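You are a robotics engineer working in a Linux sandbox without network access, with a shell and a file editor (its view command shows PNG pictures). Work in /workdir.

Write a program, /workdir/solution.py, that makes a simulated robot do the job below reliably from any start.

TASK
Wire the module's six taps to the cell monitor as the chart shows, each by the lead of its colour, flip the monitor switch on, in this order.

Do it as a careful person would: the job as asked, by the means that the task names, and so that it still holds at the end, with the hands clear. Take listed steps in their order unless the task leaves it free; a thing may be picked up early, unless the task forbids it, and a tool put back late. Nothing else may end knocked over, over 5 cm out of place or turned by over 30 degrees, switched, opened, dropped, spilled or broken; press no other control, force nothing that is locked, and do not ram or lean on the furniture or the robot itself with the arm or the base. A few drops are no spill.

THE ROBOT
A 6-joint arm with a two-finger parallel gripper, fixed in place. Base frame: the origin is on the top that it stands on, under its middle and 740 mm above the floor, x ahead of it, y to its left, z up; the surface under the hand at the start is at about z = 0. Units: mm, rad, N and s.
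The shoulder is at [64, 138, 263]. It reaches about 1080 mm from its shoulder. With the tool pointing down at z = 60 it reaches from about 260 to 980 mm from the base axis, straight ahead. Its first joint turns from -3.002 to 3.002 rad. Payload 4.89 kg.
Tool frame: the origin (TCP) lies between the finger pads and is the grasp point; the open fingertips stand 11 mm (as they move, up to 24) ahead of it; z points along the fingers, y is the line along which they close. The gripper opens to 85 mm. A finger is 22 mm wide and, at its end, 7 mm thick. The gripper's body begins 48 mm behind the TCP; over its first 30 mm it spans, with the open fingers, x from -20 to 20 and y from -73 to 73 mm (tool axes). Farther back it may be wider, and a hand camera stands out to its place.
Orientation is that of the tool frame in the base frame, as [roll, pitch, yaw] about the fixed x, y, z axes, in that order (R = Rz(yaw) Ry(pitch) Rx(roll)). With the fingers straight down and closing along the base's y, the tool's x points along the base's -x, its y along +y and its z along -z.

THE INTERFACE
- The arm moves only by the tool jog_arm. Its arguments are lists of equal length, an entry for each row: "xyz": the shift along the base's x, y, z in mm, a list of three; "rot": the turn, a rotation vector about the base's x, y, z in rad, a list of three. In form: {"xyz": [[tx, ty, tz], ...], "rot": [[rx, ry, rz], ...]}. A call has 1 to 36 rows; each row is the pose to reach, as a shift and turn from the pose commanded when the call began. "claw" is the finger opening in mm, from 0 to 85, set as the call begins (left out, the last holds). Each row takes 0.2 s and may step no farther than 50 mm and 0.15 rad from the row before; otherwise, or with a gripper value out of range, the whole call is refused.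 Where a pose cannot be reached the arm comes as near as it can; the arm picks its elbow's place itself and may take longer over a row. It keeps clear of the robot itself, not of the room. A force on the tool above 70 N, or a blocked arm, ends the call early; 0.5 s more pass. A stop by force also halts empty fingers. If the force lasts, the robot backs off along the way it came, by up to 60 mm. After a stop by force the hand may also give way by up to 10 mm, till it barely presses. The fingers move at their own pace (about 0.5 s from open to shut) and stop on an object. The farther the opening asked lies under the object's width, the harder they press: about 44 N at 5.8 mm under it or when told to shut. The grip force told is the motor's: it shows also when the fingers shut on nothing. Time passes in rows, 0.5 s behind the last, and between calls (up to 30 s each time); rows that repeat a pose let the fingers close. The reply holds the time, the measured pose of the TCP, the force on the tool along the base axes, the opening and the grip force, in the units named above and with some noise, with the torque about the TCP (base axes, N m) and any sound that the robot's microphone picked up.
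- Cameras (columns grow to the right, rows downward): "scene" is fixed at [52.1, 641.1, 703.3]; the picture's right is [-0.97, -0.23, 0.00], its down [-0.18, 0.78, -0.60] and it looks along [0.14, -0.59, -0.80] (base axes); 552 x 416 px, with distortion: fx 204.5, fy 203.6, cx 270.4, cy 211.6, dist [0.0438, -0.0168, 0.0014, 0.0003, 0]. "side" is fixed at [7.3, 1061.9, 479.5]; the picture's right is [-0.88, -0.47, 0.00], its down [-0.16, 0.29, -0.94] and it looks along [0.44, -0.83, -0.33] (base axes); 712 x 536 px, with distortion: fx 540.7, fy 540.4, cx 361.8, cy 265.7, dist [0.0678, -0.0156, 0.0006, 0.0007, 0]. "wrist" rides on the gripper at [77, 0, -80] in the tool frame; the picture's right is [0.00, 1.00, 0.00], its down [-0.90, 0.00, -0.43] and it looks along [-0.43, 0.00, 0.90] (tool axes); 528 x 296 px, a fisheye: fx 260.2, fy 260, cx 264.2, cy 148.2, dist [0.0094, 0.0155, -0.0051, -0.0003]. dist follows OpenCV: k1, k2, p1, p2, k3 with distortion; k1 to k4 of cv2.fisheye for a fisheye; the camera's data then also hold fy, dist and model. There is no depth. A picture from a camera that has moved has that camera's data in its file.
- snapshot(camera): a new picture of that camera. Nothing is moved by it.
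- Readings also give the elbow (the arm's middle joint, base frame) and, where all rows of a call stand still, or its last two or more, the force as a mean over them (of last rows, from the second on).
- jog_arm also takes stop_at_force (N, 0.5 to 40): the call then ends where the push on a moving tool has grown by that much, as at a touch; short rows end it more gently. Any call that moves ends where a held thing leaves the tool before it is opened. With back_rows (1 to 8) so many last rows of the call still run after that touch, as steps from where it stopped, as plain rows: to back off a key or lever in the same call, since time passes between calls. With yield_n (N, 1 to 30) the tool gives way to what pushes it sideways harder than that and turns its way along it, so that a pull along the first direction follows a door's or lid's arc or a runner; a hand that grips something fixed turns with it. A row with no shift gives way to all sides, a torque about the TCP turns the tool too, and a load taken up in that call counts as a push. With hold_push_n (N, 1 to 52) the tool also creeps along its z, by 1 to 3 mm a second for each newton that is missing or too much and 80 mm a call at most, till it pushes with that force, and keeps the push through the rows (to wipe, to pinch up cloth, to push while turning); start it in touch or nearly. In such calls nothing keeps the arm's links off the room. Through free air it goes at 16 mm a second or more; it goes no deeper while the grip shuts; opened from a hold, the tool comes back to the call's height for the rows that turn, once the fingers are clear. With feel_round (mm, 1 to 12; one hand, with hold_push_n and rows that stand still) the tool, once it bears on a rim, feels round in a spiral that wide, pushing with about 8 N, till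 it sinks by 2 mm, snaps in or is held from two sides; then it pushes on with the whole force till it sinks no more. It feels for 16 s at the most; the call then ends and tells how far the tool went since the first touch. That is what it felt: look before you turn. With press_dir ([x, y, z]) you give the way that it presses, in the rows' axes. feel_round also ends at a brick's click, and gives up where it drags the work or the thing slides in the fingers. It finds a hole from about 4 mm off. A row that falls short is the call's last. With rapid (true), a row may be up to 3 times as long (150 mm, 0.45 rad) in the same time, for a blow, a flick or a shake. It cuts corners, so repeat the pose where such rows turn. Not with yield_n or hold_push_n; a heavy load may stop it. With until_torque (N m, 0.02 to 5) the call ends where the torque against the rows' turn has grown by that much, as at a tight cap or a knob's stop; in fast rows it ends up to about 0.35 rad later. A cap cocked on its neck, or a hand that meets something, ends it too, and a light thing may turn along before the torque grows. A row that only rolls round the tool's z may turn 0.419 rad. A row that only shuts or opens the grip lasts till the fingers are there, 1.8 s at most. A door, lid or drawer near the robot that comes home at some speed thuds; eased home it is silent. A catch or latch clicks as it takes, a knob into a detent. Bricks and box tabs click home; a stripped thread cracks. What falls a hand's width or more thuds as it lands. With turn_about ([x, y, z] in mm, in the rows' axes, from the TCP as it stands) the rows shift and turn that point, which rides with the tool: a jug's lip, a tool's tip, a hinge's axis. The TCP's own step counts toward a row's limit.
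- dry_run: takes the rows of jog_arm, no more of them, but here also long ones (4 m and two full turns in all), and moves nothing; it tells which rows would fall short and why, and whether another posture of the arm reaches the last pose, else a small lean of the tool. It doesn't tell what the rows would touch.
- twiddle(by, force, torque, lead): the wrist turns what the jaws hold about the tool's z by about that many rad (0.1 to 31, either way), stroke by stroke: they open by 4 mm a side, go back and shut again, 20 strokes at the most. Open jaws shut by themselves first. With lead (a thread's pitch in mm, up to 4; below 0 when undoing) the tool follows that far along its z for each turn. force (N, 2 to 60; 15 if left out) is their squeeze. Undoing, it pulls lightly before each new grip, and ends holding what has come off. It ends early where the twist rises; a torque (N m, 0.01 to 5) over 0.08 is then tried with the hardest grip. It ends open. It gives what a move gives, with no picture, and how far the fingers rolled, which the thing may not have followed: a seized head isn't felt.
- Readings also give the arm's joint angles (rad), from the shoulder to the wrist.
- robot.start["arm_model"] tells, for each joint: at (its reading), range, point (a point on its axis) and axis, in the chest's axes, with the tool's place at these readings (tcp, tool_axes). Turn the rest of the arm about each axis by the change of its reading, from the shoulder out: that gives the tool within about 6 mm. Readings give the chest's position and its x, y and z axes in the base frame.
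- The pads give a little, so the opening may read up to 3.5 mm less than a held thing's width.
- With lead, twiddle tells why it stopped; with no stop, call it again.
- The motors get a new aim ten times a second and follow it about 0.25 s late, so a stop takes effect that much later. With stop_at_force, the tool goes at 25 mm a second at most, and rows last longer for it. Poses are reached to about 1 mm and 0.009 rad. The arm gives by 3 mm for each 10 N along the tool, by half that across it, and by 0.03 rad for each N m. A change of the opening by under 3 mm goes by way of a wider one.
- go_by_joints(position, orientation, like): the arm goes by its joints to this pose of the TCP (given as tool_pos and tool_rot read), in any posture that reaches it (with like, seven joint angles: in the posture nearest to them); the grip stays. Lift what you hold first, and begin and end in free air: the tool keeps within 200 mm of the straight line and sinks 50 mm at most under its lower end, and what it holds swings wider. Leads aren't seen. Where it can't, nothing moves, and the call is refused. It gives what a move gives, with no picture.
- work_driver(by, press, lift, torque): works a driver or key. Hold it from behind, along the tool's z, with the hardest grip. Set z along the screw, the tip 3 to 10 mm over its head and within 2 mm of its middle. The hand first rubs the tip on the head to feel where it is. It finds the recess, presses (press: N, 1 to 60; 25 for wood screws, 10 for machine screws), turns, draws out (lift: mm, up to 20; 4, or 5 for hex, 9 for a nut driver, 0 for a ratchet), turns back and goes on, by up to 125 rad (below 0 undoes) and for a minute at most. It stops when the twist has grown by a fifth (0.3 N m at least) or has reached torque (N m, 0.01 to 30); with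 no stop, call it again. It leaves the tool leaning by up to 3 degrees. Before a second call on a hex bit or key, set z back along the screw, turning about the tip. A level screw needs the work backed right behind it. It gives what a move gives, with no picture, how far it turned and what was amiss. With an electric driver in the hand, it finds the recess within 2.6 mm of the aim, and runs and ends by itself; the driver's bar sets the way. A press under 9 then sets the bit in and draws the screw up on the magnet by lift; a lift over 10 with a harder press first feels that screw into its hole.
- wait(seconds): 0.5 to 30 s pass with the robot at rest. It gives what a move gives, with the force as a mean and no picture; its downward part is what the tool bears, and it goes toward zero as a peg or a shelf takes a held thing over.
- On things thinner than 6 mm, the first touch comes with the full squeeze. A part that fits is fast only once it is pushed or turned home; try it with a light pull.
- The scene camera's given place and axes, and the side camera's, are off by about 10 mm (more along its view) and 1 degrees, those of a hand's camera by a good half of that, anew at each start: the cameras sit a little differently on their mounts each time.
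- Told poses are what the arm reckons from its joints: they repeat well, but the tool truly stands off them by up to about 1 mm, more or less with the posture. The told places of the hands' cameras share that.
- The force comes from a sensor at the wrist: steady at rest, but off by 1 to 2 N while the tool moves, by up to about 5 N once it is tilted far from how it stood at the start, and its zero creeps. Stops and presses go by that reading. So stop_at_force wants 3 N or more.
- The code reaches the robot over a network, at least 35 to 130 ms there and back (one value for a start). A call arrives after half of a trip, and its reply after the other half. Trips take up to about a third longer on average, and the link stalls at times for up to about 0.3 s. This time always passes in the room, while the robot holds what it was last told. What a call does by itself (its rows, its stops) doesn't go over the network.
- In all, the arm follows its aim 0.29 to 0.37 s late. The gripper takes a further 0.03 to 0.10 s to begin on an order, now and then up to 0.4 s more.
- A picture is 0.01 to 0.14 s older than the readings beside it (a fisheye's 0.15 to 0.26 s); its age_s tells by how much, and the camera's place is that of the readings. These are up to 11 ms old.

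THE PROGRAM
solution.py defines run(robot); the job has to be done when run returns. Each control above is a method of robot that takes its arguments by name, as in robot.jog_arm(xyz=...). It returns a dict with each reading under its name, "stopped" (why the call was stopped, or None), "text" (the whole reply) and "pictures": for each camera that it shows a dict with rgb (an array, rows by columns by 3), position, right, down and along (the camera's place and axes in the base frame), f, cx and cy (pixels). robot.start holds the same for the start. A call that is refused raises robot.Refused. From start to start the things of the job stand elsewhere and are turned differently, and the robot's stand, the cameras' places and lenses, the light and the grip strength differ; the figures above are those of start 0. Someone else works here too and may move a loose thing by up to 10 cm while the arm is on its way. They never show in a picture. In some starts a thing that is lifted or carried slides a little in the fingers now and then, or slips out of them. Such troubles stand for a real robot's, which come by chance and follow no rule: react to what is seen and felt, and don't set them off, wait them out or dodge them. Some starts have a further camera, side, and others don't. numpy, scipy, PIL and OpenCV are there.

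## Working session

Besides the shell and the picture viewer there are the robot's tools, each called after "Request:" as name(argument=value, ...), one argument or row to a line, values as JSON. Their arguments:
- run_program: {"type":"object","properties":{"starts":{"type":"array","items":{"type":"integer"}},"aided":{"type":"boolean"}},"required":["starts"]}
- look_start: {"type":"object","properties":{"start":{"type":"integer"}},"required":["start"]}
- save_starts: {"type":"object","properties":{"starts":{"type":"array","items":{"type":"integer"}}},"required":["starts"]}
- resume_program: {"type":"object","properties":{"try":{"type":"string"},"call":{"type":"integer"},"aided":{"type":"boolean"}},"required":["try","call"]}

Start 0 reads:
time_s: 0.0
tool_pos: [560.9, 118.1, 444.2]
tool_rot: [3.142, 0.0, 3.142]
contact_force: [0.0, 0.0, 0.0]
ft_torque: [0.0, 0.0, 0.0]
finger_gap: 85.1
finger_force: 0.0
joint angles: [-0.031, 0.012, 0.0, 1.564, 1.576, 1.571, -0.031]
elbow: [65.0, 6.8, 688.0]
chest position: [0.2, -0.1, 263.2]
chest axes: [[1.0, 0.0004, 0.0], [-0.0004, 1.0, 0.0], [0.0, 0.0, 1.0]]
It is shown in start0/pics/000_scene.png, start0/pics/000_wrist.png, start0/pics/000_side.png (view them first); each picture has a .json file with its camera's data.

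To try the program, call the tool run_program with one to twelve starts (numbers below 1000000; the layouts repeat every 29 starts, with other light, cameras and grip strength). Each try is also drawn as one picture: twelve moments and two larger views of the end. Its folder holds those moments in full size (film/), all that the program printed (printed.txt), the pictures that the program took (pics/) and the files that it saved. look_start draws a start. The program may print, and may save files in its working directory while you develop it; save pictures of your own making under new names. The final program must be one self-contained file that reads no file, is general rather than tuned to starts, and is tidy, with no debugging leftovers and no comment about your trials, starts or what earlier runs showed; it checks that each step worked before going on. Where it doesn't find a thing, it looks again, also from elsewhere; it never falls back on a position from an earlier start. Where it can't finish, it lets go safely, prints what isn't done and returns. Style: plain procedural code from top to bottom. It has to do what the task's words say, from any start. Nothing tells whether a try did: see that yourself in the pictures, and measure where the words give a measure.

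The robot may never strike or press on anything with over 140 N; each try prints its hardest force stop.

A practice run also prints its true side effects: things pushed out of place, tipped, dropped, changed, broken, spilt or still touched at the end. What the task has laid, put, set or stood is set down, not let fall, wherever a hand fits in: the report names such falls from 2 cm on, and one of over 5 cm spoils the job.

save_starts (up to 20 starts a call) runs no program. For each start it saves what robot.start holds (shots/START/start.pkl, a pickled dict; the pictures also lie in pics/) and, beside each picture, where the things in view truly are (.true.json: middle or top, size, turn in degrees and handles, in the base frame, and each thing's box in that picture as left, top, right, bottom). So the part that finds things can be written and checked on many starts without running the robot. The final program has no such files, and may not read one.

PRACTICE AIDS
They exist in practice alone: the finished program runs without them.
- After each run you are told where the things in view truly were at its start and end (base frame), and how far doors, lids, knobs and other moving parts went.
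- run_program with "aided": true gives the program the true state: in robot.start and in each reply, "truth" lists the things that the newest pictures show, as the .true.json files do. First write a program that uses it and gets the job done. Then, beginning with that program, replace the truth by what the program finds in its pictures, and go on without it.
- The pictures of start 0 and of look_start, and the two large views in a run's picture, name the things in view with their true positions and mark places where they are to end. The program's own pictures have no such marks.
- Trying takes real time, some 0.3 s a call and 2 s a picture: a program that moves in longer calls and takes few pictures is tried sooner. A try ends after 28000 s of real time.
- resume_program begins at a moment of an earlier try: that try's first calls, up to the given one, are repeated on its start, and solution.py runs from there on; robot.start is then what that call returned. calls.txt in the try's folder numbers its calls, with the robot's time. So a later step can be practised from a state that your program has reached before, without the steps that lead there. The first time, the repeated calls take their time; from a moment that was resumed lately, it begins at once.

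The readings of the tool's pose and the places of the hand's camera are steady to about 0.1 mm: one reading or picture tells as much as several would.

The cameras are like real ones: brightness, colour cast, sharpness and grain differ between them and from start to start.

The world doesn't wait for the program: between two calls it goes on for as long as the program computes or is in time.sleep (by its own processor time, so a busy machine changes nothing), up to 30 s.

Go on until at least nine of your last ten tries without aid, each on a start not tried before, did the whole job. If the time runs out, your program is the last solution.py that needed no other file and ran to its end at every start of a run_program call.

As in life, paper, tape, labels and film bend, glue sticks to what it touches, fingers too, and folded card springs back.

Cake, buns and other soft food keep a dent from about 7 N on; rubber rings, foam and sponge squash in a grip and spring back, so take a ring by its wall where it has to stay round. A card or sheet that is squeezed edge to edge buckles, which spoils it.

```bash
cd /workdir; ls -laR . | head -50; cat start0/pics/*.json; nproc; free -g
```

```text
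.:
total 16
drwxr-xr-x  4 agent agent 4096 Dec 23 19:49 .
drwxr-xr-x 22 root  root  4096 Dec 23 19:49 ..
drwxr-xr-x  2 agent agent 4096 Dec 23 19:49 pics
drwxr-xr-x  3 agent agent 4096 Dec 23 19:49 start0

./pics:
total 8
drwxr-xr-x 2 agent agent 4096 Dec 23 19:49 .
drwxr-xr-x 4 agent agent 4096 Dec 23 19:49 ..

./start0:
total 12
drwxr-xr-x 3 agent agent 4096 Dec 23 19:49 .
drwxr-xr-x 4 agent agent 4096 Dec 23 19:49 ..
drwxr-xr-x 2 agent agent 4096 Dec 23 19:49 pics

./start0/pics:
total 1040
drwxr-xr-x 2 agent agent   4096 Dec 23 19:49 .
drwxr-xr-x 3 agent agent   4096 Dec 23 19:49 ..
-rw-r--r-- 1 agent agent    273 Jan  1  1970 000_scene.json
-rw-r--r-- 1 agent agent 294923 Jan  1  1970 000_scene.png
-rw-r--r-- 1 agent agent    273 Jan  1  1970 000_side.json
-rw-r--r-- 1 agent agent 482264 Jan  1  1970 000_side.png
-rw-r--r-- 1 agent agent    267 Jan  1  1970 000_wrist.json
-rw-r--r-- 1 agent agent 258518 Jan  1  1970 000_wrist.png
{"position": [52.1, 641.1, 703.3], "right": [-0.9735, -0.2286, 0.0], "down": [-0.1821, 0.7753, -0.6048], "along": [0.1383, -0.5888, -0.7963], "f": 204.5, "cx": 270.4, "cy": 211.6, "fy": 203.6, "dist": [0.0438, -0.0168, 0.0014, 0.0003, 0], "model": "radial", "age_s": 0.114}{"position": [7.3, 1061.9, 479.5], "right": [-0.8823, -0.4707, 0.0], "down": [-0.1561, 0.2926, -0.9434], "along": [0.4441, -0.8324, -0.3317], "f": 540.7, "cx": 361.8, "cy": 265.7, "fy": 540.4, "dist": [0.0678, -0.0156, 0.0006, 0.0007, 0], "model": "radial", "age_s": 0.109}{"position": [483.6, 118.8, 524.0], "right": [0.0001, 1.0, -0.0001], "down": [0.9019, 0.0, 0.4319], "along": [0.4319, -0.0001, -0.9019], "f": 260.2, "cx": 264.2, "cy": 148.2, "fy": 260.0, "dist": [0.0094, 0.0155, -0.0051, -0.0003], "model": "fisheye", "age_s": 0.238}2
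               total        used        free      shared  buff/cache   available
Mem:               3           0           3           0           0           3
Swap:              0           0           0
```

View /workdir/start0/pics/000_scene.png

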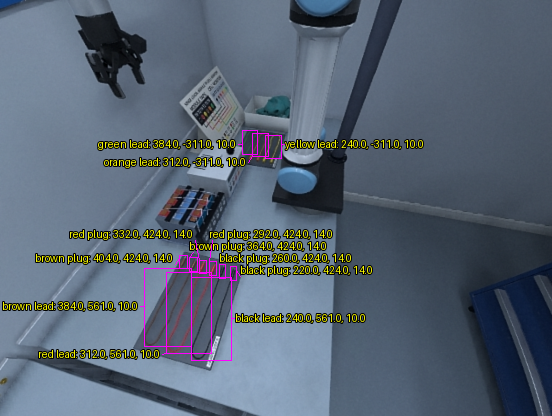

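View /workdir/start0/pics/000_wrist.png

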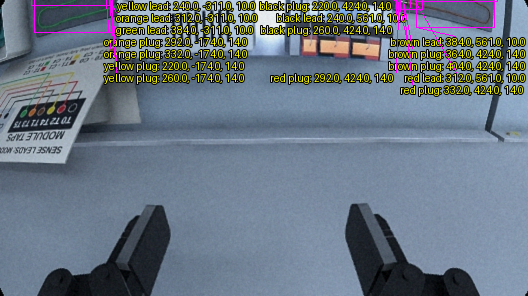

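View /workdir/start0/pics/000_side.png

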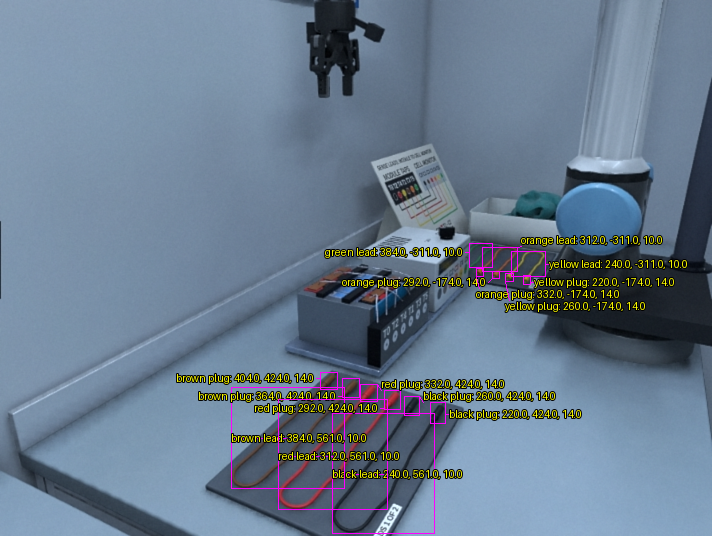

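Request:
save_starts(
  starts=[0,1,2,3,4,5,6,7,8,9,10,11,12,13,14,15,16,17,18,19],
)

```text
shots/0: start.pkl, pics/000_scene.true.json, pics/000_wrist.true.json, pics/000_side.true.json
shots/1: start.pkl, pics/000_scene.true.json, pics/000_wrist.true.json, pics/000_side.true.json
shots/2: start.pkl, pics/000_scene.true.json, pics/000_wrist.true.json, pics/000_side.true.json
shots/3: start.pkl, pics/000_scene.true.json, pics/000_wrist.true.json, pics/000_side.true.json
shots/4: start.pkl, pics/000_scene.true.json, pics/000_wrist.true.json, pics/000_side.true.json
shots/5: start.pkl, pics/000_scene.true.json, pics/000_wrist.true.json, pics/000_side.true.json
shots/6: start.pkl, pics/000_scene.true.json, pics/000_wrist.true.json, pics/000_side.true.json
shots/7: start.pkl, pics/000_scene.true.json, pics/000_wrist.true.json, pics/000_side.true.json
shots/8: start.pkl, pics/000_scene.true.json, pics/000_wrist.true.json, pics/000_side.true.json
shots/9: start.pkl, pics/000_scene.true.json, pics/000_wrist.true.json, pics/000_side.true.json
shots/10: start.pkl, pics/000_scene.true.json, pics/000_wrist.true.json, pics/000_side.true.json
shots/11: start.pkl, pics/000_scene.true.json, pics/000_wrist.true.json, pics/000_side.true.json
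shots/12: start.pkl, pics/000_scene.true.json, pics/000_wrist.true.json, pics/000_side.true.json
shots/13: start.pkl, pics/000_scene.true.json, pics/000_wrist.true.json, pics/000_side.true.json
shots/14: start.pkl, pics/000_scene.true.json, pics/000_wrist.true.json, pics/000_side.true.json
shots/15: start.pkl, pics/000_scene.true.json, pics/000_wrist.true.json, pics/000_side.true.json
shots/16: start.pkl, pics/000_scene.true.json, pics/000_wrist.true.json, pics/000_side.true.json
shots/17: start.pkl, pics/000_scene.true.json, pics/000_wrist.true.json, pics/000_side.true.json
shots/18: start.pkl, pics/000_scene.true.json, pics/000_wrist.true.json, pics/000_side.true.json
shots/19: start.pkl, pics/000_scene.true.json, pics/000_wrist.true.json, pics/000_side.true.json
```

Request:
look_start(
  start=1,
)

```text
time_s: 0.0
tool_pos: [547.0, 54.4, 485.9]
tool_rot: [3.141, 0.0, 3.142]
contact_force: [0.0, 0.0, 0.0]
ft_torque: [0.0, 0.0, 0.0]
finger_gap: 85.2
finger_force: 0.0
joint angles: [-0.166, -0.044, 0.0, 1.511, 1.466, 1.571, -0.166]
elbow: [42.9, 10.1, 688.2]
chest position: [-0.1, -0.0, 262.9]
chest axes: [[1.0, 0.0, 0.0], [0.0, 1.0, 0.0], [0.0, 0.0, 1.0]]
pictures: runs/002_start1/pics/000_scene.png, runs/002_start1/pics/000_wrist.png, runs/002_start1/pics/000_side.png
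```

```bash
cd /workdir; ls -R shots/0 runs; cat shots/0/pics/000_scene.true.json; echo; cat shots/0/pics/000_side.true.json; python3 -c "
import pickle
d=pickle.load(open('shots/0/start.pkl','rb'))
for k,v in d.items():
    if k=='pictures':
        for c,p in v.items(): print(c,{a:(b if a!='rgb' else b.shape) for a,b in p.items()})
    else: print(k,v)
"
```

```text
runs:
002_start1

runs/002_start1:
pics

runs/002_start1/pics:
000_scene.json
000_scene.png
000_side.json
000_side.png
000_wrist.json
000_wrist.png

shots/0:
pics
start.pkl

shots/0/pics:
000_scene.json
000_scene.png
000_scene.true.json
000_side.json
000_side.png
000_side.true.json
000_wrist.json
000_wrist.png
000_wrist.true.json
{"time_s": 0.0, "things": [{"name": "black lead", "centre": [240.0, 561.0, 10.0], "corners": [[226.0, 662.0, 10.0], [220.0, 447.0, 14.0], [260.0, 447.0, 14.0], [257.0, 659.0, 10.0]], "top_z": 14.0, "box": [191, 277, 231, 360]}, {"name": "black plug", "centre": [220.0, 424.0, 14.0], "size": [12.0, 12.0, 50.0], "yaw": -180.0, "tilt": 90, "foot_top_z": [8.0, 20.0], "box": [230, 266, 236, 280]}, {"name": "black plug", "centre": [260.0, 424.0, 14.0], "size": [12.0, 12.0, 50.0], "yaw": 180.0, "tilt": 90, "foot_top_z": [8.0, 20.0], "box": [219, 264, 225, 278]}, {"name": "brown lead", "centre": [384.0, 561.0, 10.0], "corners": [[370.0, 662.0, 10.0], [364.0, 447.0, 14.0], [404.0, 447.0, 14.0], [401.0, 659.0, 10.0]], "top_z": 14.0, "box": [144, 268, 191, 346]}, {"name": "brown plug", "centre": [364.0, 424.0, 14.0], "size": [12.0, 12.0, 50.0], "yaw": -180.0, "tilt": 90, "foot_top_z": [8.0, 20.0], "box": [189, 257, 197, 271]}, {"name": "brown plug", "centre": [404.0, 424.0, 14.0], "size": [12.0, 12.0, 50.0], "yaw": 180.0, "tilt": 90, "foot_top_z": [8.0, 20.0], "box": [179, 255, 187, 268]}, {"name":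 "red lead", "centre": [312.0, 561.0, 10.0], "corners": [[298.0, 663.0, 10.0], [292.0, 447.0, 14.0], [332.0, 447.0, 14.0], [330.0, 660.0, 10.0]], "top_z": 14.0, "box": [166, 272, 211, 353]}, {"name": "red plug", "centre": [292.0, 424.0, 14.0], "size": [12.0, 12.0, 50.0], "yaw": -180.0, "tilt": 90, "foot_top_z": [8.0, 20.0], "box": [209, 261, 216, 275]}, {"name": "red plug", "centre": [332.0, 424.0, 14.0], "size": [12.0, 12.0, 50.0], "yaw": 180.0, "tilt": 90, "foot_top_z": [8.0, 20.0], "box": [199, 260, 206, 273]}, {"name": "orange lead", "centre": [312.0, -311.0, 10.0], "corners": [[292.0, -197.0, 14.0], [297.0, -407.0, 10.0], [327.0, -407.0, 10.0], [332.0, -197.0, 14.0]], "top_z": 14.0, "box": [252, 133, 268, 156]}, {"name": "orange plug", "centre": [292.0, -174.0, 14.0], "size": [12.0, 12.0, 50.0], "yaw": 0.0, "tilt": 90, "foot_top_z": [8.0, 20.0]}, {"name": "orange plug", "centre": [332.0, -174.0, 14.0], "size": [12.0, 12.0, 50.0], "yaw": 0.0, "tilt": 90, "foot_top_z": [8.0, 20.0]}, {"name": "yellow lead", "centre": [240.0, -311.0, 10.0], "corners": [[220.0, -197.0, 14.0], [225.0, -407.0, 10.0], [255.0, -407.0, 10.0], [260.0, -197.0, 14.0]], "top_z": 14.0, "box": [265, 135, 281, 158]}, {"name": "yellow plug", "centre": [220.0, -174.0, 14.0], "size": [12.0, 12.0, 50.0], "yaw": 0.0, "tilt": 90, "foot_top_z": [8.0, 20.0]}, {"name": "yellow plug", "centre": [260.0, -174.0, 14.0], "size": [12.0, 12.0, 50.0], "yaw": 0.0, "tilt": 90, "foot_top_z": [8.0, 20.0]}, {"name": "green lead", "centre": [384.0, -311.0, 10.0], "corners": [[364.0, -197.0, 14.0], [367.0, -409.0, 10.0], [397.0, -411.0, 10.0], [404.0, -197.0, 14.0]], "top_z": 14.0, "box": [242, 130, 257, 154]}]}
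{"time_s": 0.0, "things": [{"name": "black lead", "centre": [240.0, 561.0, 10.0], "corners": [[226.0, 662.0, 10.0], [220.0, 447.0, 14.0], [260.0, 447.0, 14.0], [257.0, 659.0, 10.0]], "top_z": 14.0, "box": [332, 413, 434, 533]}, {"name": "black plug", "centre": [220.0, 424.0, 14.0], "size": [12.0, 12.0, 50.0], "yaw": -180.0, "tilt": 90, "foot_top_z": [8.0, 20.0], "box": [430, 402, 445, 423]}, {"name": "black plug", "centre": [260.0, 424.0, 14.0], "size": [12.0, 12.0, 50.0], "yaw": 180.0, "tilt": 90, "foot_top_z": [8.0, 20.0], "box": [404, 396, 419, 415]}, {"name": "brown lead", "centre": [384.0, 561.0, 10.0], "corners": [[370.0, 662.0, 10.0], [364.0, 447.0, 14.0], [404.0, 447.0, 14.0], [401.0, 659.0, 10.0]], "top_z": 14.0, "box": [231, 387, 344, 488]}, {"name": "brown plug", "centre": [364.0, 424.0, 14.0], "size": [12.0, 12.0, 50.0], "yaw": -180.0, "tilt": 90, "foot_top_z": [8.0, 20.0], "box": [342, 378, 359, 397]}, {"name": "brown plug", "centre": [404.0, 424.0, 14.0], "size": [12.0, 12.0, 50.0], "yaw": 180.0, "tilt": 90, "foot_top_z": [8.0, 20.0], "box": [320, 372, 337, 389]}, {"name": "red lead", "centre": [312.0, 561.0, 10.0], "corners": [[298.0, 663.0, 10.0], [292.0, 447.0, 14.0], [332.0, 447.0, 14.0], [330.0, 660.0, 10.0]], "top_z": 14.0, "box": [278, 399, 387, 509]}, {"name": "red plug", "centre": [292.0, 424.0, 14.0], "size": [12.0, 12.0, 50.0], "yaw": -180.0, "tilt": 90, "foot_top_z": [8.0, 20.0], "box": [384, 390, 400, 409]}, {"name": "red plug", "centre": [332.0, 424.0, 14.0], "size": [12.0, 12.0, 50.0], "yaw": 180.0, "tilt": 90, "foot_top_z": [8.0, 20.0], "box": [360, 384, 377, 401]}, {"name": "orange lead", "centre": [312.0, -311.0, 10.0], "corners": [[292.0, -197.0, 14.0], [297.0, -407.0, 10.0], [327.0, -407.0, 10.0], [332.0, -197.0, 14.0]], "top_z": 14.0, "box":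 [482, 247, 517, 271]}, {"name": "orange plug", "centre": [292.0, -174.0, 14.0], "size": [12.0, 12.0, 50.0], "yaw": 0.0, "tilt": 90, "foot_top_z": [8.0, 20.0], "box": [492, 271, 499, 278]}, {"name": "orange plug", "centre": [332.0, -174.0, 14.0], "size": [12.0, 12.0, 50.0], "yaw": 0.0, "tilt": 90, "foot_top_z": [8.0, 20.0], "box": [476, 268, 483, 276]}, {"name": "yellow lead", "centre": [240.0, -311.0, 10.0], "corners": [[220.0, -197.0, 14.0], [225.0, -407.0, 10.0], [255.0, -407.0, 10.0], [260.0, -197.0, 14.0]], "top_z": 14.0, "box": [511, 251, 545, 276]}, {"name": "yellow plug", "centre": [220.0, -174.0, 14.0], "size": [12.0, 12.0, 50.0], "yaw": 0.0, "tilt": 90, "foot_top_z": [8.0, 20.0], "box": [523, 275, 530, 284]}, {"name": "yellow plug", "centre": [260.0, -174.0, 14.0], "size": [12.0, 12.0, 50.0], "yaw": 0.0, "tilt": 90, "foot_top_z": [8.0, 20.0], "box": [505, 273, 513, 281]}, {"name": "green lead", "centre": [384.0, -311.0, 10.0], "corners": [[364.0, -197.0, 14.0], [367.0, -409.0, 10.0], [397.0, -411.0, 10.0], [404.0, -197.0, 14.0]], "top_z": 14.0, "box": [469, 243, 492, 267]}]}stopped None
text time_s: 0.0
tool_pos: [560.9, 118.1, 444.2]
tool_rot: [3.142, 0.0, 3.142]
contact_force: [0.0, 0.0, 0.0]
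ft_torque: [0.0, 0.0, 0.0]
finger_gap: 85.1
finger_force: 0.0
joint angles: [-0.031, 0.012, 0.0, 1.564, 1.576, 1.571, -0.031]
elbow: [65.0, 6.8, 688.0]
chest position: [0.2, -0.1, 263.2]
chest axes: [[1.0, 0.0004, 0.0], [-0.0004, 1.0, 0.0], [0.0, 0.0, 1.0]]
time_s 0.0
tool_pos [560.9, 118.1, 444.2]
tool_rot [3.142, 0.0, 3.142]
contact_force [0.0, 0.0, 0.0]
ft_torque [0.0, 0.0, 0.0]
finger_gap 85.1
finger_force 0.0
joint angles [-0.031, 0.012, 0.0, 1.564, 1.576, 1.571, -0.031]
elbow [65.0, 6.8, 688.0]
chest position [0.2, -0.1, 263.2]
chest axes [[1.0, 0.0004, 0.0], [-0.0004, 1.0, 0.0], [0.0, 0.0, 1.0]]
scene {'position': array([ 52.1, 641.1, 703.3]), 'right': array([-0.9735, -0.2286,  0.    ]), 'down': array([-0.1821,  0.7753, -0.6048]), 'along': array([ 0.1383, -0.5888, -0.7963]), 'f': 204.5, 'cx': 270.4, 'cy': 211.6, 'fy': 203.6, 'dist': array([ 0.0438, -0.0168,  0.0014,  0.0003,  0.    ]), 'model': 'radial', 'age_s': 0.114, 'rgb': (416, 552, 3)}
wrist {'position': array([483.6, 118.8, 524. ]), 'right': array([ 1.e-04,  1.e+00, -1.e-04]), 'down': array([0.9019, 0.    , 0.4319]), 'along': array([ 4.319e-01, -1.000e-04, -9.019e-01]), 'f': 260.2, 'cx': 264.2, 'cy': 148.2, 'fy': 260.0, 'dist': array([ 0.0094,  0.0155, -0.0051, -0.0003]), 'model': 'fisheye', 'age_s': 0.238, 'rgb': (296, 528, 3)}
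side {'position': array([   7.3, 1061.9,  479.5]), 'right': array([-0.8823, -0.4707,  0.    ]), 'down': array([-0.1561,  0.2926, -0.9434]), 'along': array([ 0.4441, -0.8324, -0.3317]), 'f': 540.7, 'cx': 361.8, 'cy': 265.7, 'fy': 540.4, 'dist': array([ 0.0678, -0.0156,  0.0006,  0.0007,  0.    ]), 'model': 'radial', 'age_s': 0.109, 'rgb': (536, 712, 3)}
arm_model {'at': [-0.03211, 0.01152, 0.0, 1.56347, 1.57516, 1.57062, -0.03176], 'range': [[-2.96706, 2.96706], [-1.65806, 1.95477], [0.0, 0.0], [0.03491, 2.86234], [-1.15192, 4.76475], [-2.96706, 2.96706], [-3.05433, 3.05433]], 'point': [[60.0, 0.0, 0.0], [64.4, 137.9, 0.0], [64.4, 137.9, 0.0], [65.1, 6.8, 425.0], [456.9, -5.8, 423.4], [461.0, 121.2, 423.4], [560.9, 118.0, 323.4]], 'axis': [[0.0, 0.0, 1.0], [0.0322, 0.9995, 0.0], [0.0, 0.0, 0.0], [0.0322, 0.9995, 0.0], [-0.0322, -0.9995, 0.0], [-0.9995, 0.0322, -0.0002], [0.0002, 0.0002, -1.0]], 'slides': [False, False, False, False, False, False, False], 'tcp': [561.0, 118.0, 181.4], 'tool_axes': [[-1.0, 0.0003, -0.0002], [0.0003, 1.0, 0.0002], [0.0002, 0.0002, -1.0]]}
```

```bash
cd /workdir; python3 -c "
from PIL import Image
for cam in ['scene','side']:
  ims=[Image.open(f'shots/{i}/pics/000_{cam}.png') for i in range(12)]
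  print([i.size for i in ims])
  W,H=(552,416)
  m=Image.new('RGB',(W*4,H*3))
  for k,i in enumerate(ims): m.paste(i.resize((W,H)),((k%4)*W,(k//4)*H))
  m.save(f'pics/m_{cam}.png')
"; python3 --version; python3 -c "import cv2,scipy,numpy;print(cv2.__version__,scipy.__version__,numpy.__version__)"; pip list 2>/dev/null
```

```text
[(552, 416), (552, 416), (552, 416), (552, 416), (552, 416), (552, 416), (552, 416), (552, 416), (552, 416), (552, 416), (552, 416), (552, 416)]
[(712, 536), (712, 536), (712, 536), (712, 536), (712, 536), (712, 536), (712, 536), (712, 536), (712, 536), (712, 536), (712, 536), (712, 536)]
Python 3.13.15
4.12.0 1.16.1 2.3.5
```

View /workdir/pics/m_scene.png

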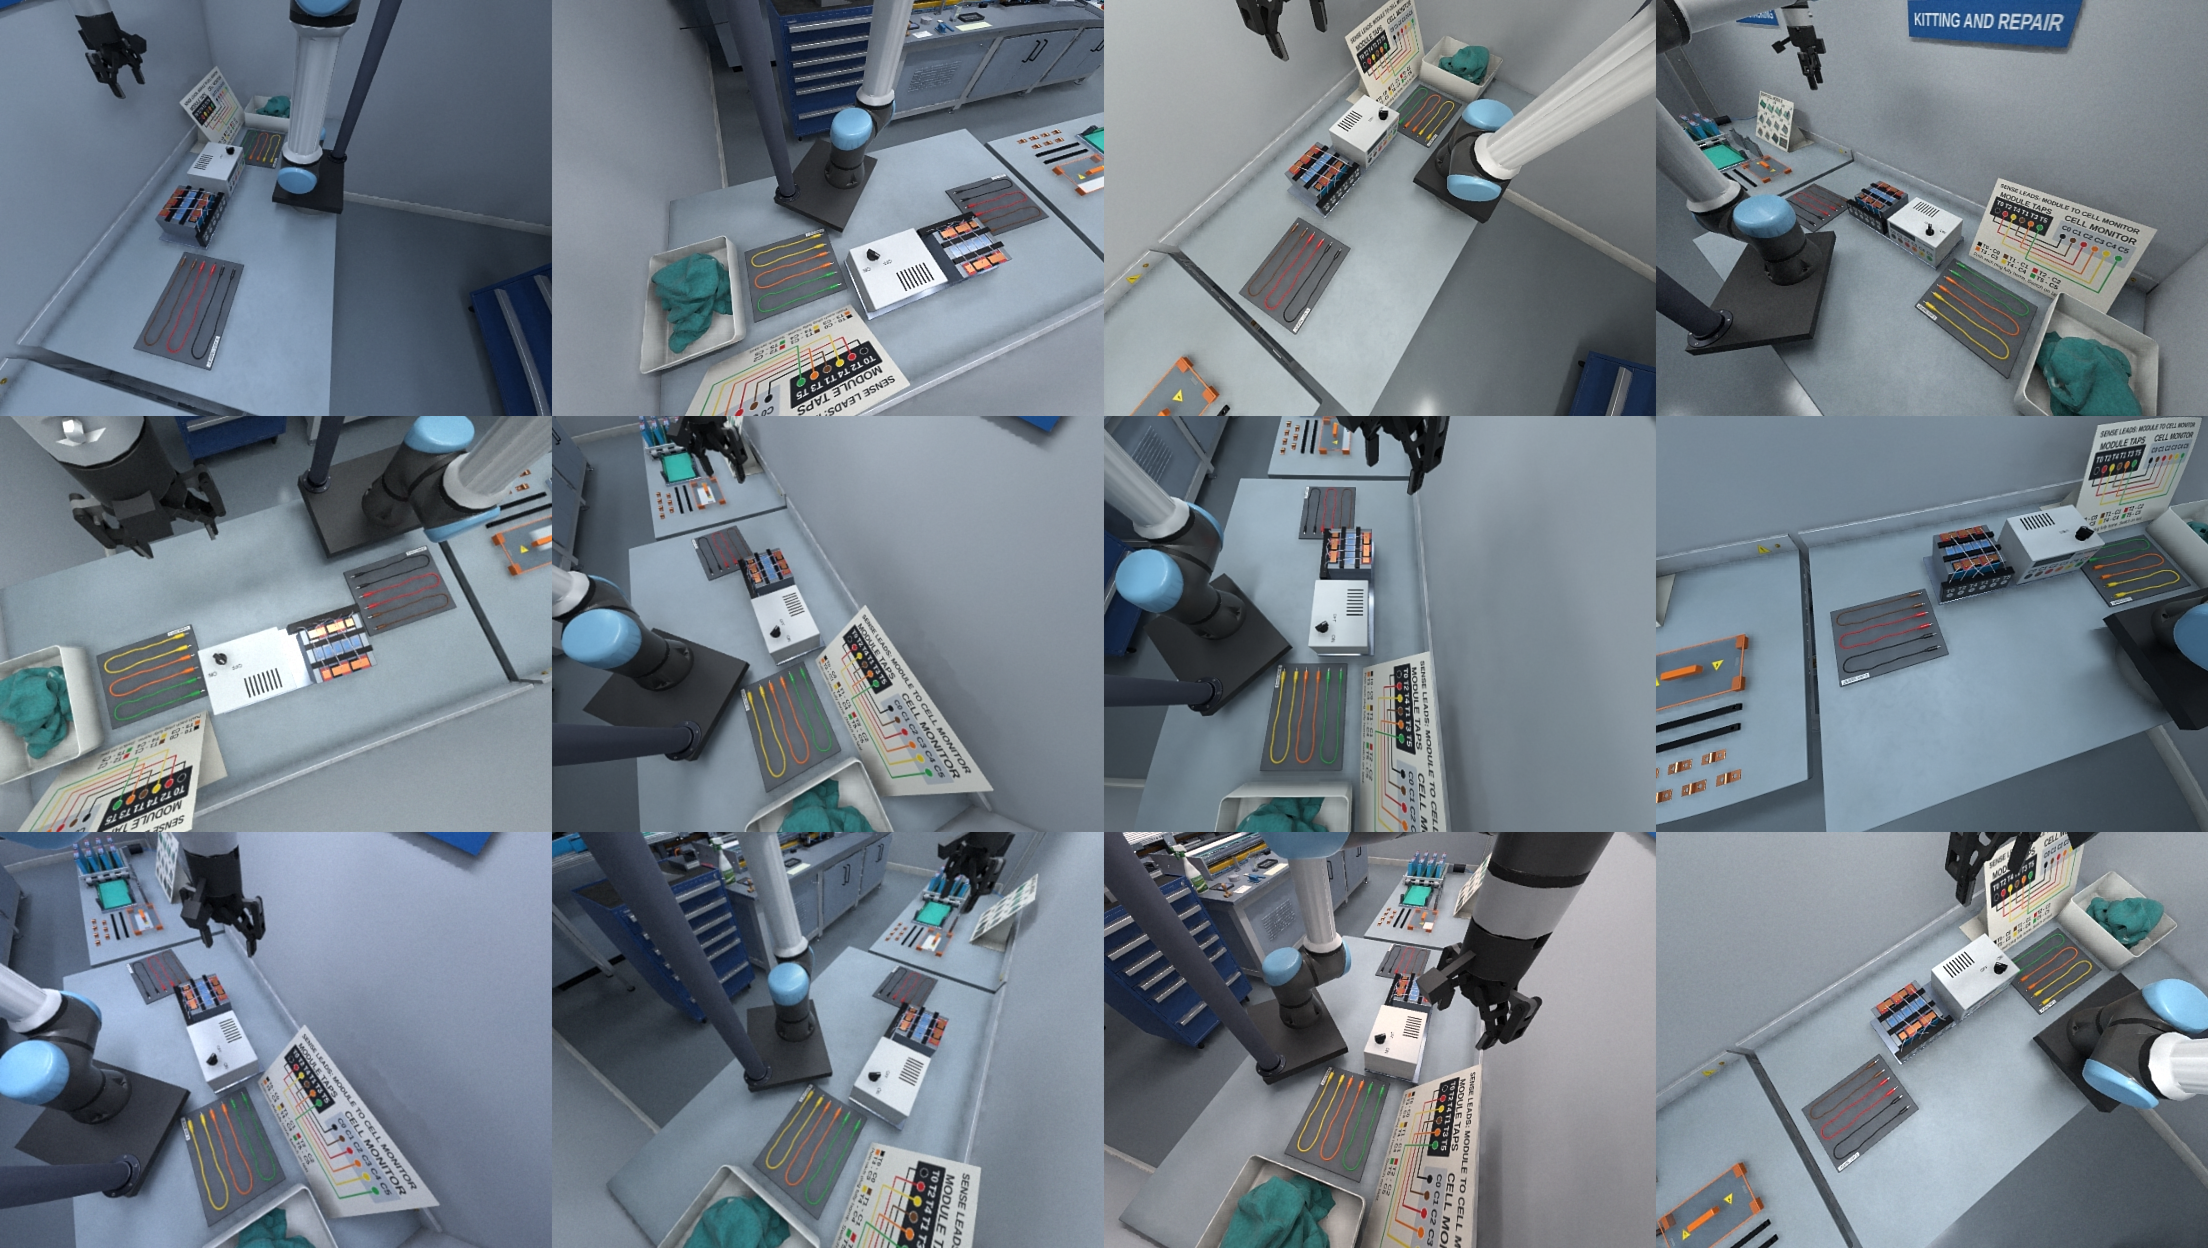

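View /workdir/pics/m_side.png

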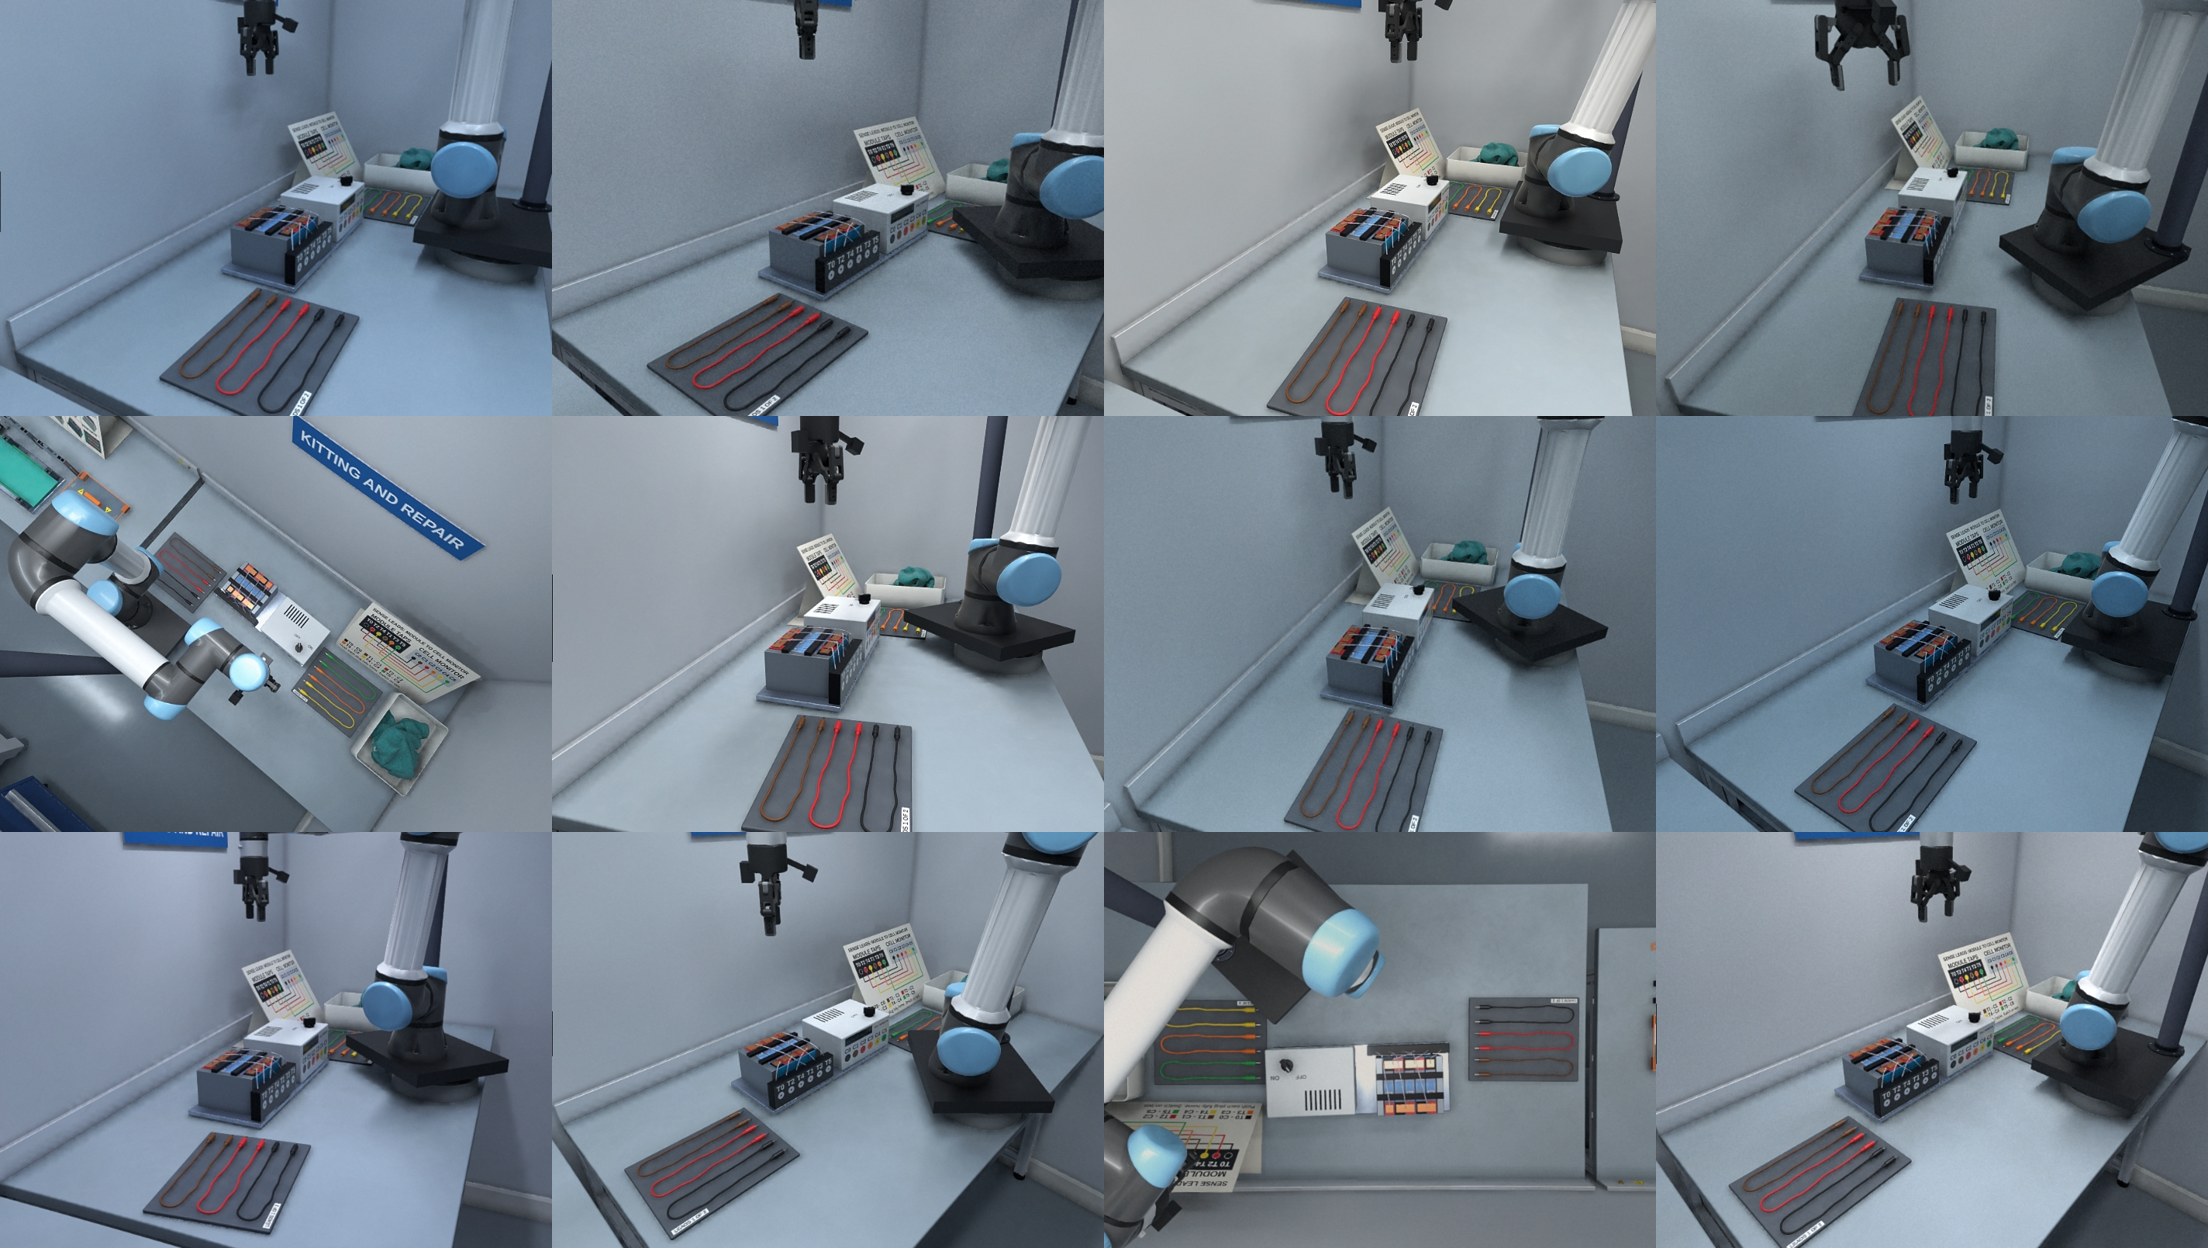

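Request:
save_starts(
  starts=[20,21,22,23,24,25,26,27,28],
)

```text
shots/20: start.pkl, pics/000_scene.true.json, pics/000_wrist.true.json, pics/000_side.true.json
shots/21: start.pkl, pics/000_scene.true.json, pics/000_wrist.true.json, pics/000_side.true.json
shots/22: start.pkl, pics/000_scene.true.json, pics/000_wrist.true.json, pics/000_side.true.json
shots/23: start.pkl, pics/000_scene.true.json, pics/000_wrist.true.json, pics/000_side.true.json
shots/24: start.pkl, pics/000_scene.true.json, pics/000_wrist.true.json, pics/000_side.true.json
shots/25: start.pkl, pics/000_scene.true.json, pics/000_wrist.true.json, pics/000_side.true.json
shots/26: start.pkl, pics/000_scene.true.json, pics/000_wrist.true.json, pics/000_side.true.json
shots/27: start.pkl, pics/000_scene.true.json, pics/000_wrist.true.json, pics/000_side.true.json
shots/28: start.pkl, pics/000_scene.true.json, pics/000_wrist.true.json, pics/000_side.true.json
```

```bash
cd /workdir; cat > tab.py <<'E'
import json,pickle,glob,numpy as np
names=set()
for s in range(29):
    d=pickle.load(open(f'shots/{s}/start.pkl','rb'))
    T={}
    for f in glob.glob(f'shots/{s}/pics/*.true.json'):
        for t in json.load(open(f))['things']:
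            names.add(t['name'])
            T[(t['name'],tuple(t['centre']))]=t
    P=[t for (n,c),t in T.items() if 'plug' in n]
    print(s,'tool',d['tool_pos'],d['tool_rot'],list(d['pictures']), 'J',d['joint angles'],'chest',d['chest position'])
    by={}
    for t in P: by.setdefault(t['name'][:-5],[]).append((t['centre'],t['yaw']))
    print('    ',' | '.join(f"{k} "+' '.join(f"{int(c[0])},{int(c[1])},{int(c[2])}" for c,y in v)+f" y{v[0][1]}" for k,v in by.items()))
print(names)
E
python3 tab.py
```

```text
0 tool [560.9, 118.1, 444.2] [3.142, 0.0, 3.142] ['scene', 'wrist', 'side'] J [-0.031, 0.012, 0.0, 1.564, 1.576, 1.571, -0.031] chest [0.2, -0.1, 263.2]
     black 220,424,14 260,424,14 y-180.0 | brown 364,424,14 404,424,14 y-180.0 | red 292,424,14 332,424,14 y-180.0 | orange 292,-174,14 332,-174,14 y0.0 | yellow 220,-174,14 260,-174,14 y0.0
1 tool [547.0, 54.4, 485.9] [3.141, 0.0, 3.142] ['scene', 'wrist', 'side'] J [-0.166, -0.044, 0.0, 1.511, 1.466, 1.571, -0.166] chest [-0.1, -0.0, 262.9]
     black 497,192,14 525,164,14 y135.0 | brown 598,90,14 626,61,14 y135.0 | red 548,141,14 576,112,14 y135.0 | orange 119,-294,14 147,-322,14 y-45.0 | yellow 68,-243,14 96,-272,14 y-45.0
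2 tool [370.1, 262.4, 500.3] [-3.142, 0.0, -3.142] ['scene', 'wrist', 'side'] J [0.367, -0.244, 0.0, 1.644, 1.4, 1.571, 0.367] chest [-0.1, 0.0, 262.9]
     black 217,486,14 257,489,14 y-175.0 | brown 360,499,14 400,503,14 y-175.0 | red 288,492,14 328,496,14 y-175.0 | orange 292,-124,14 332,-124,14 y0.0 | yellow 220,-124,14 260,-124,14 y0.0
3 tool [146.6, 451.1, 501.2] [3.141, 0.0, -3.141] ['scene', 'wrist', 'side'] J [1.086, -0.113, 0.0, 1.536, 1.422, 1.571, 1.086] chest [0.1, 0.0, 263.0]
     black 18,277,14 44,307,14 y-130.0 | brown 112,386,14 138,417,14 y-130.0 | red 65,332,14 91,362,14 y-130.0 | orange 506,-93,14 535,-65,14 y45.0 | yellow 455,-144,14 484,-116,14 y45.0
4 tool [188.2, -553.6, 417.1] [-3.142, 0.0, -3.142] ['scene', 'wrist', 'side'] J [-1.581, 0.143, 0.0, 1.489, 1.634, 1.571, -1.581] chest [0.0, -0.1, 263.0]
     black 217,-119,14 257,-119,14 y180.0 | brown 361,-120,14 401,-120,14 y180.0 | red 289,-119,14 329,-119,14 y180.0 | orange 292,-724,14 332,-724,14 y0.0 | yellow 220,-724,14 260,-724,14 y0.0
5 tool [510.8, -67.7, 426.8] [3.141, 0.0, 3.142] ['scene', 'wrist', 'side'] J [-0.447, -0.133, 0.0, 1.742, 1.611, 1.571, -0.447] chest [-0.1, -0.0, 263.2]
     black 482,186,14 513,160,14 y140.0 | brown 593,94,14 623,68,14 y140.0 | red 537,140,14 568,114,14 y140.0 | orange 119,-294,14 147,-322,14 y-45.0 | yellow 68,-243,14 96,-272,14 y-45.0
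6 tool [490.8, -270.5, 455.2] [-3.142, 0.0, 3.141] ['scene', 'wrist', 'side'] J [-0.827, -0.002, 0.0, 1.55, 1.546, 1.571, -0.827] chest [-0.1, -0.1, 262.9]
     black 491,180,14 519,151,14 y135.0 | brown 593,78,14 621,50,14 y135.0 | red 542,129,14 570,100,14 y135.0 | orange 119,-294,14 147,-322,14 y-45.0 | yellow 68,-243,14 96,-272,14 y-45.0
7 tool [434.5, 201.2, 439.4] [-3.14, 0.002, -3.141] ['scene', 'wrist', 'side'] J [0.173, -0.209, 0.0, 1.773, 1.566, 1.573, 0.173] chest [-0.1, -0.0, 262.8]
     black 207,573,14 247,574,14 y-179.0 | brown 351,576,14 391,577,14 y-179.0 | red 279,575,14 319,576,14 y-179.0 | orange 292,-24,14 332,-24,14 y0.0 | yellow 220,-24,14 260,-24,14 y0.0
8 tool [389.2, -309.7, 440.0] [3.142, 0.0, -3.14] ['scene', 'wrist', 'side'] J [-1.056, -0.143, 0.0, 1.719, 1.576, 1.571, -1.058] chest [-0.1, 0.1, 263.0]
     black 493,198,14 524,173,14 y142.0 | brown 606,109,14 638,84,14 y142.0 | red 550,153,14 581,129,14 y142.0 | orange 117,-291,14 145,-320,14 y-46.0 | yellow 67,-240,14 94,-268,14 y-46.0
9 tool [503.6, 7.9, 475.0] [-3.141, 0.0, -3.141] ['scene', 'wrist', 'side'] J [-0.29, -0.161, 0.0, 1.642, 1.484, 1.571, -0.29] chest [0.1, -0.0, 263.1]
     black 502,198,14 529,169,14 y133.0 | brown 600,93,14 627,63,14 y133.0 | red 551,145,14 578,116,14 y133.0 | orange 119,-294,14 147,-322,14 y-45.0 | yellow 68,-243,14 96,-272,14 y-45.0
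10 tool [271.5, -490.4, 433.7] [3.142, 0.0, 3.141] ['scene', 'wrist', 'side'] J [-1.417, 0.059, 0.0, 1.541, 1.6, 1.571, -1.417] chest [0.0, 0.2, 262.9]
     black 509,208,14 538,180,14 y135.0 | brown 611,106,14 639,78,14 y135.0 | red 560,157,14 588,129,14 y135.0 | orange 119,-294,14 147,-322,14 y-45.0 | yellow 68,-243,14 96,-272,14 y-45.0
11 tool [393.7, 249.3, 464.5] [-3.141, 0.0, -3.14] ['scene', 'wrist', 'side'] J [0.314, -0.229, 0.0, 1.724, 1.496, 1.571, 0.312] chest [0.1, 0.1, 263.1]
     black 213,586,14 253,586,14 y-179.0 | brown 357,587,14 397,588,14 y-179.0 | red 285,587,14 325,587,14 y-179.0 | orange 289,-28,14 329,-29,14 y-1.0 | yellow 217,-27,14 257,-28,14 y-1.0
12 tool [274.6, -489.3, 483.8] [3.14, 0.002, -3.142] ['scene', 'wrist', 'side'] J [-1.412, 0.065, 0.0, 1.407, 1.471, 1.569, -1.41] chest [-0.0, -0.2, 263.1]
     black 487,190,14 515,162,14 y135.0 | brown 589,88,14 617,60,14 y135.0 | red 538,139,14 566,111,14 y135.0 | orange 120,-294,14 147,-323,14 y-47.0 | yellow 71,-241,14 98,-270,14 y-47.0
13 tool [535.4, 131.9, 407.7] [3.142, 0.0, 3.141] ['scene', 'wrist', 'side'] J [-0.005, -0.037, 0.0, 1.705, 1.669, 1.571, -0.005] chest [-0.0, -0.0, 263.1]
     black 206,583,14 246,584,14 y-179.0 | brown 350,587,14 390,588,14 y-179.0 | red 278,585,14 318,586,14 y-179.0 | orange 292,-24,14 332,-24,14 y0.0 | yellow 220,-24,14 260,-24,14 y0.0
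14 tool [587.4, -30.2, 410.3] [3.141, 0.002, 3.141] ['scene', 'wrist', 'side'] J [-0.314, 0.049, 0.0, 1.613, 1.662, 1.571, -0.312] chest [-0.0, -0.1, 263.1]
     black 507,210,14 536,182,14 y135.0 | brown 610,109,14 638,80,14 y135.0 | red 559,159,14 587,131,14 y135.0 | orange 119,-294,14 147,-323,14 y-45.0 | yellow 68,-243,14 96,-272,14 y-45.0
15 tool [611.8, 153.4, 442.4] [-3.142, 0.0, -3.142] ['scene', 'wrist', 'side'] J [0.035, 0.154, 0.0, 1.414, 1.566, 1.571, 0.035] chest [-0.1, -0.1, 263.1]
     black 501,209,14 526,177,14 y128.0 | brown 590,96,14 615,64,14 y128.0 | red 546,152,14 571,121,14 y128.0 | orange 119,-294,14 147,-322,14 y-45.0 | yellow 68,-243,14 96,-272,14 y-45.0
16 tool [452.2, 135.9, 434.6] [3.138, 0.002, 3.135] ['scene', 'wrist', 'side'] J [0.003, -0.237, 0.0, 1.806, 1.573, 1.567, 0.01] chest [0.1, -0.1, 263.1]
     black 500,204,14 526,174,14 y131.0 | brown 594,95,14 620,65,14 y131.0 | red 547,150,14 573,119,14 y131.0 | orange 119,-294,14 147,-322,14 y-45.0 | yellow 68,-243,14 96,-272,14 y-45.0
17 tool [20.6, -468.3, 482.5] [3.141, 0.0, 3.142] ['scene', 'wrist', 'side'] J [-1.944, -0.094, 0.0, 1.566, 1.473, 1.571, -1.944] chest [-0.1, -0.1, 262.9]
     black 218,-125,14 258,-123,14 y-177.0 | brown 362,-118,14 402,-116,14 y-177.0 | red 290,-122,14 330,-120,14 y-177.0 | orange 292,-724,14 332,-724,14 y0.0 | yellow 220,-724,14 260,-724,14 y0.0
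18 tool [425.9, 99.8, 416.7] [3.14, 0.003, 3.138] ['scene', 'wrist', 'side'] J [-0.096, -0.33, 0.0, 1.918, 1.59, 1.569, -0.093] chest [0.1, 0.1, 263.1]
     black 455,144,14 484,116,14 y135.0 | brown 557,43,14 586,14,14 y135.0 | red 506,93,14 535,65,14 y135.0 | orange 83,-330,14 112,-358,14 y-45.0 | yellow 32,-279,14 61,-307,14 y-45.0
19 tool [412.5, -194.4, 447.5] [-3.14, -0.002, 3.141] ['scene', 'wrist', 'side'] J [-0.841, -0.267, 0.0, 1.794, 1.527, 1.573, -0.841] chest [-0.1, 0.2, 263.2]
     black 492,187,14 522,160,14 y138.0 | brown 599,90,14 629,63,14 y138.0 | red 546,138,14 575,111,14 y138.0 | orange 119,-294,14 147,-323,14 y-45.0 | yellow 68,-243,14 96,-272,14 y-45.0
20 tool [552.6, -195.6, 463.6] [3.141, 0.0, -3.141] ['scene', 'wrist', 'side'] J [-0.634, 0.049, 0.0, 1.477, 1.525, 1.571, -0.634] chest [-0.1, -0.1, 262.8]
     black 492,183,14 521,155,14 y136.0 | brown 595,83,14 624,55,14 y136.0 | red 544,133,14 572,105,14 y136.0 | orange 119,-294,14 147,-323,14 y-45.0 | yellow 68,-243,14 96,-272,14 y-45.0
21 tool [317.8, -354.2, 479.3] [3.141, 0.0, -3.141] ['scene', 'wrist', 'side'] J [-1.253, -0.173, 0.0, 1.642, 1.47, 1.571, -1.251] chest [-0.0, 0.1, 262.9]
     black 492,186,14 520,159,14 y136.0 | brown 595,86,14 624,59,14 y136.0 | red 543,136,14 572,109,14 y136.0 | orange 110,-296,14 137,-325,14 y-46.0 | yellow 59,-244,14 87,-273,14 y-46.0
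22 tool [423.9, -303.8, 435.6] [-3.141, 0.004, -3.142] ['scene', 'wrist', 'side'] J [-0.984, -0.089, 0.0, 1.682, 1.593, 1.567, -0.983] chest [-0.1, 0.0, 262.9]
     black 496,199,14 525,171,14 y136.0 | brown 600,99,14 629,71,14 y136.0 | red 548,149,14 577,121,14 y136.0 | orange 119,-294,14 147,-322,14 y-45.0 | yellow 68,-243,14 96,-272,14 y-45.0
23 tool [498.3, -312.1, 451.9] [-3.141, 0.0, 3.142] ['scene', 'wrist', 'side'] J [-0.871, 0.068, 0.0, 1.485, 1.553, 1.571, -0.871] chest [-0.0, 0.1, 263.0]
     black 452,153,14 482,127,14 y139.0 | brown 561,59,14 591,33,14 y139.0 | red 506,106,14 537,80,14 y139.0 | orange 83,-330,14 112,-358,14 y-45.0 | yellow 32,-279,14 61,-307,14 y-45.0
24 tool [501.4, 53.9, 443.8] [-3.141, 0.0, -3.14] ['scene', 'wrist', 'side'] J [-0.185, -0.161, 0.0, 1.723, 1.562, 1.571, -0.185] chest [0.2, -0.0, 262.9]
     black 210,507,14 250,504,14 y175.0 | brown 354,495,14 394,491,14 y175.0 | red 282,501,14 322,497,14 y175.0 | orange 291,-125,14 331,-127,14 y-3.0 | yellow 219,-121,14 259,-123,14 y-3.0
25 tool [555.1, -210.1, 419.2] [-3.14, 0.0, -3.142] ['scene', 'wrist', 'side'] J [-0.653, 0.07, 0.0, 1.567, 1.637, 1.571, -0.653] chest [-0.0, -0.2, 263.1]
     black 504,189,14 534,163,14 y139.0 | brown 613,95,14 643,69,14 y139.0 | red 558,142,14 589,116,14 y139.0 | orange 119,-294,14 147,-323,14 y-45.0 | yellow 68,-243,14 96,-272,14 y-45.0
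26 tool [546.2, -234.4, 470.0] [3.142, 0.0, -3.14] ['scene', 'wrist', 'side'] J [-0.7, 0.073, 0.0, 1.433, 1.508, 1.571, -0.702] chest [0.1, 0.1, 262.9]
     black 487,191,14 517,165,14 y138.0 | brown 595,96,14 625,69,14 y138.0 | red 541,143,14 571,117,14 y138.0 | orange 119,-294,14 147,-323,14 y-45.0 | yellow 68,-243,14 96,-272,14 y-45.0
27 tool [533.6, -45.4, 439.0] [3.14, 0.0, -3.14] ['scene', 'wrist', 'side'] J [-0.382, -0.084, 0.0, 1.669, 1.585, 1.571, -0.382] chest [0.1, 0.0, 263.2]
     black 206,577,14 246,577,14 y-179.0 | brown 350,579,14 390,579,14 y-179.0 | red 278,578,14 318,578,14 y-179.0 | orange 292,-24,14 332,-24,14 y0.0 | yellow 220,-24,14 260,-24,14 y0.0
28 tool [337.9, -475.0, 430.3] [-3.141, 0.0, -3.141] ['scene', 'wrist', 'side'] J [-1.286, 0.099, 0.0, 1.506, 1.606, 1.571, -1.286] chest [0.0, -0.1, 262.9]
     black 503,205,14 531,176,14 y134.0 | brown 603,101,14 630,72,14 y134.0 | red 553,153,14 581,124,14 y134.0 | orange 113,-292,14 140,-322,14 y-48.0 | yellow 65,-239,14 91,-268,14 y-48.0
{'orange plug', 'brown lead', 'red plug', 'red lead', 'black plug', 'yellow lead', 'yellow plug', 'orange lead', 'black lead', 'green lead', 'brown plug'}
```

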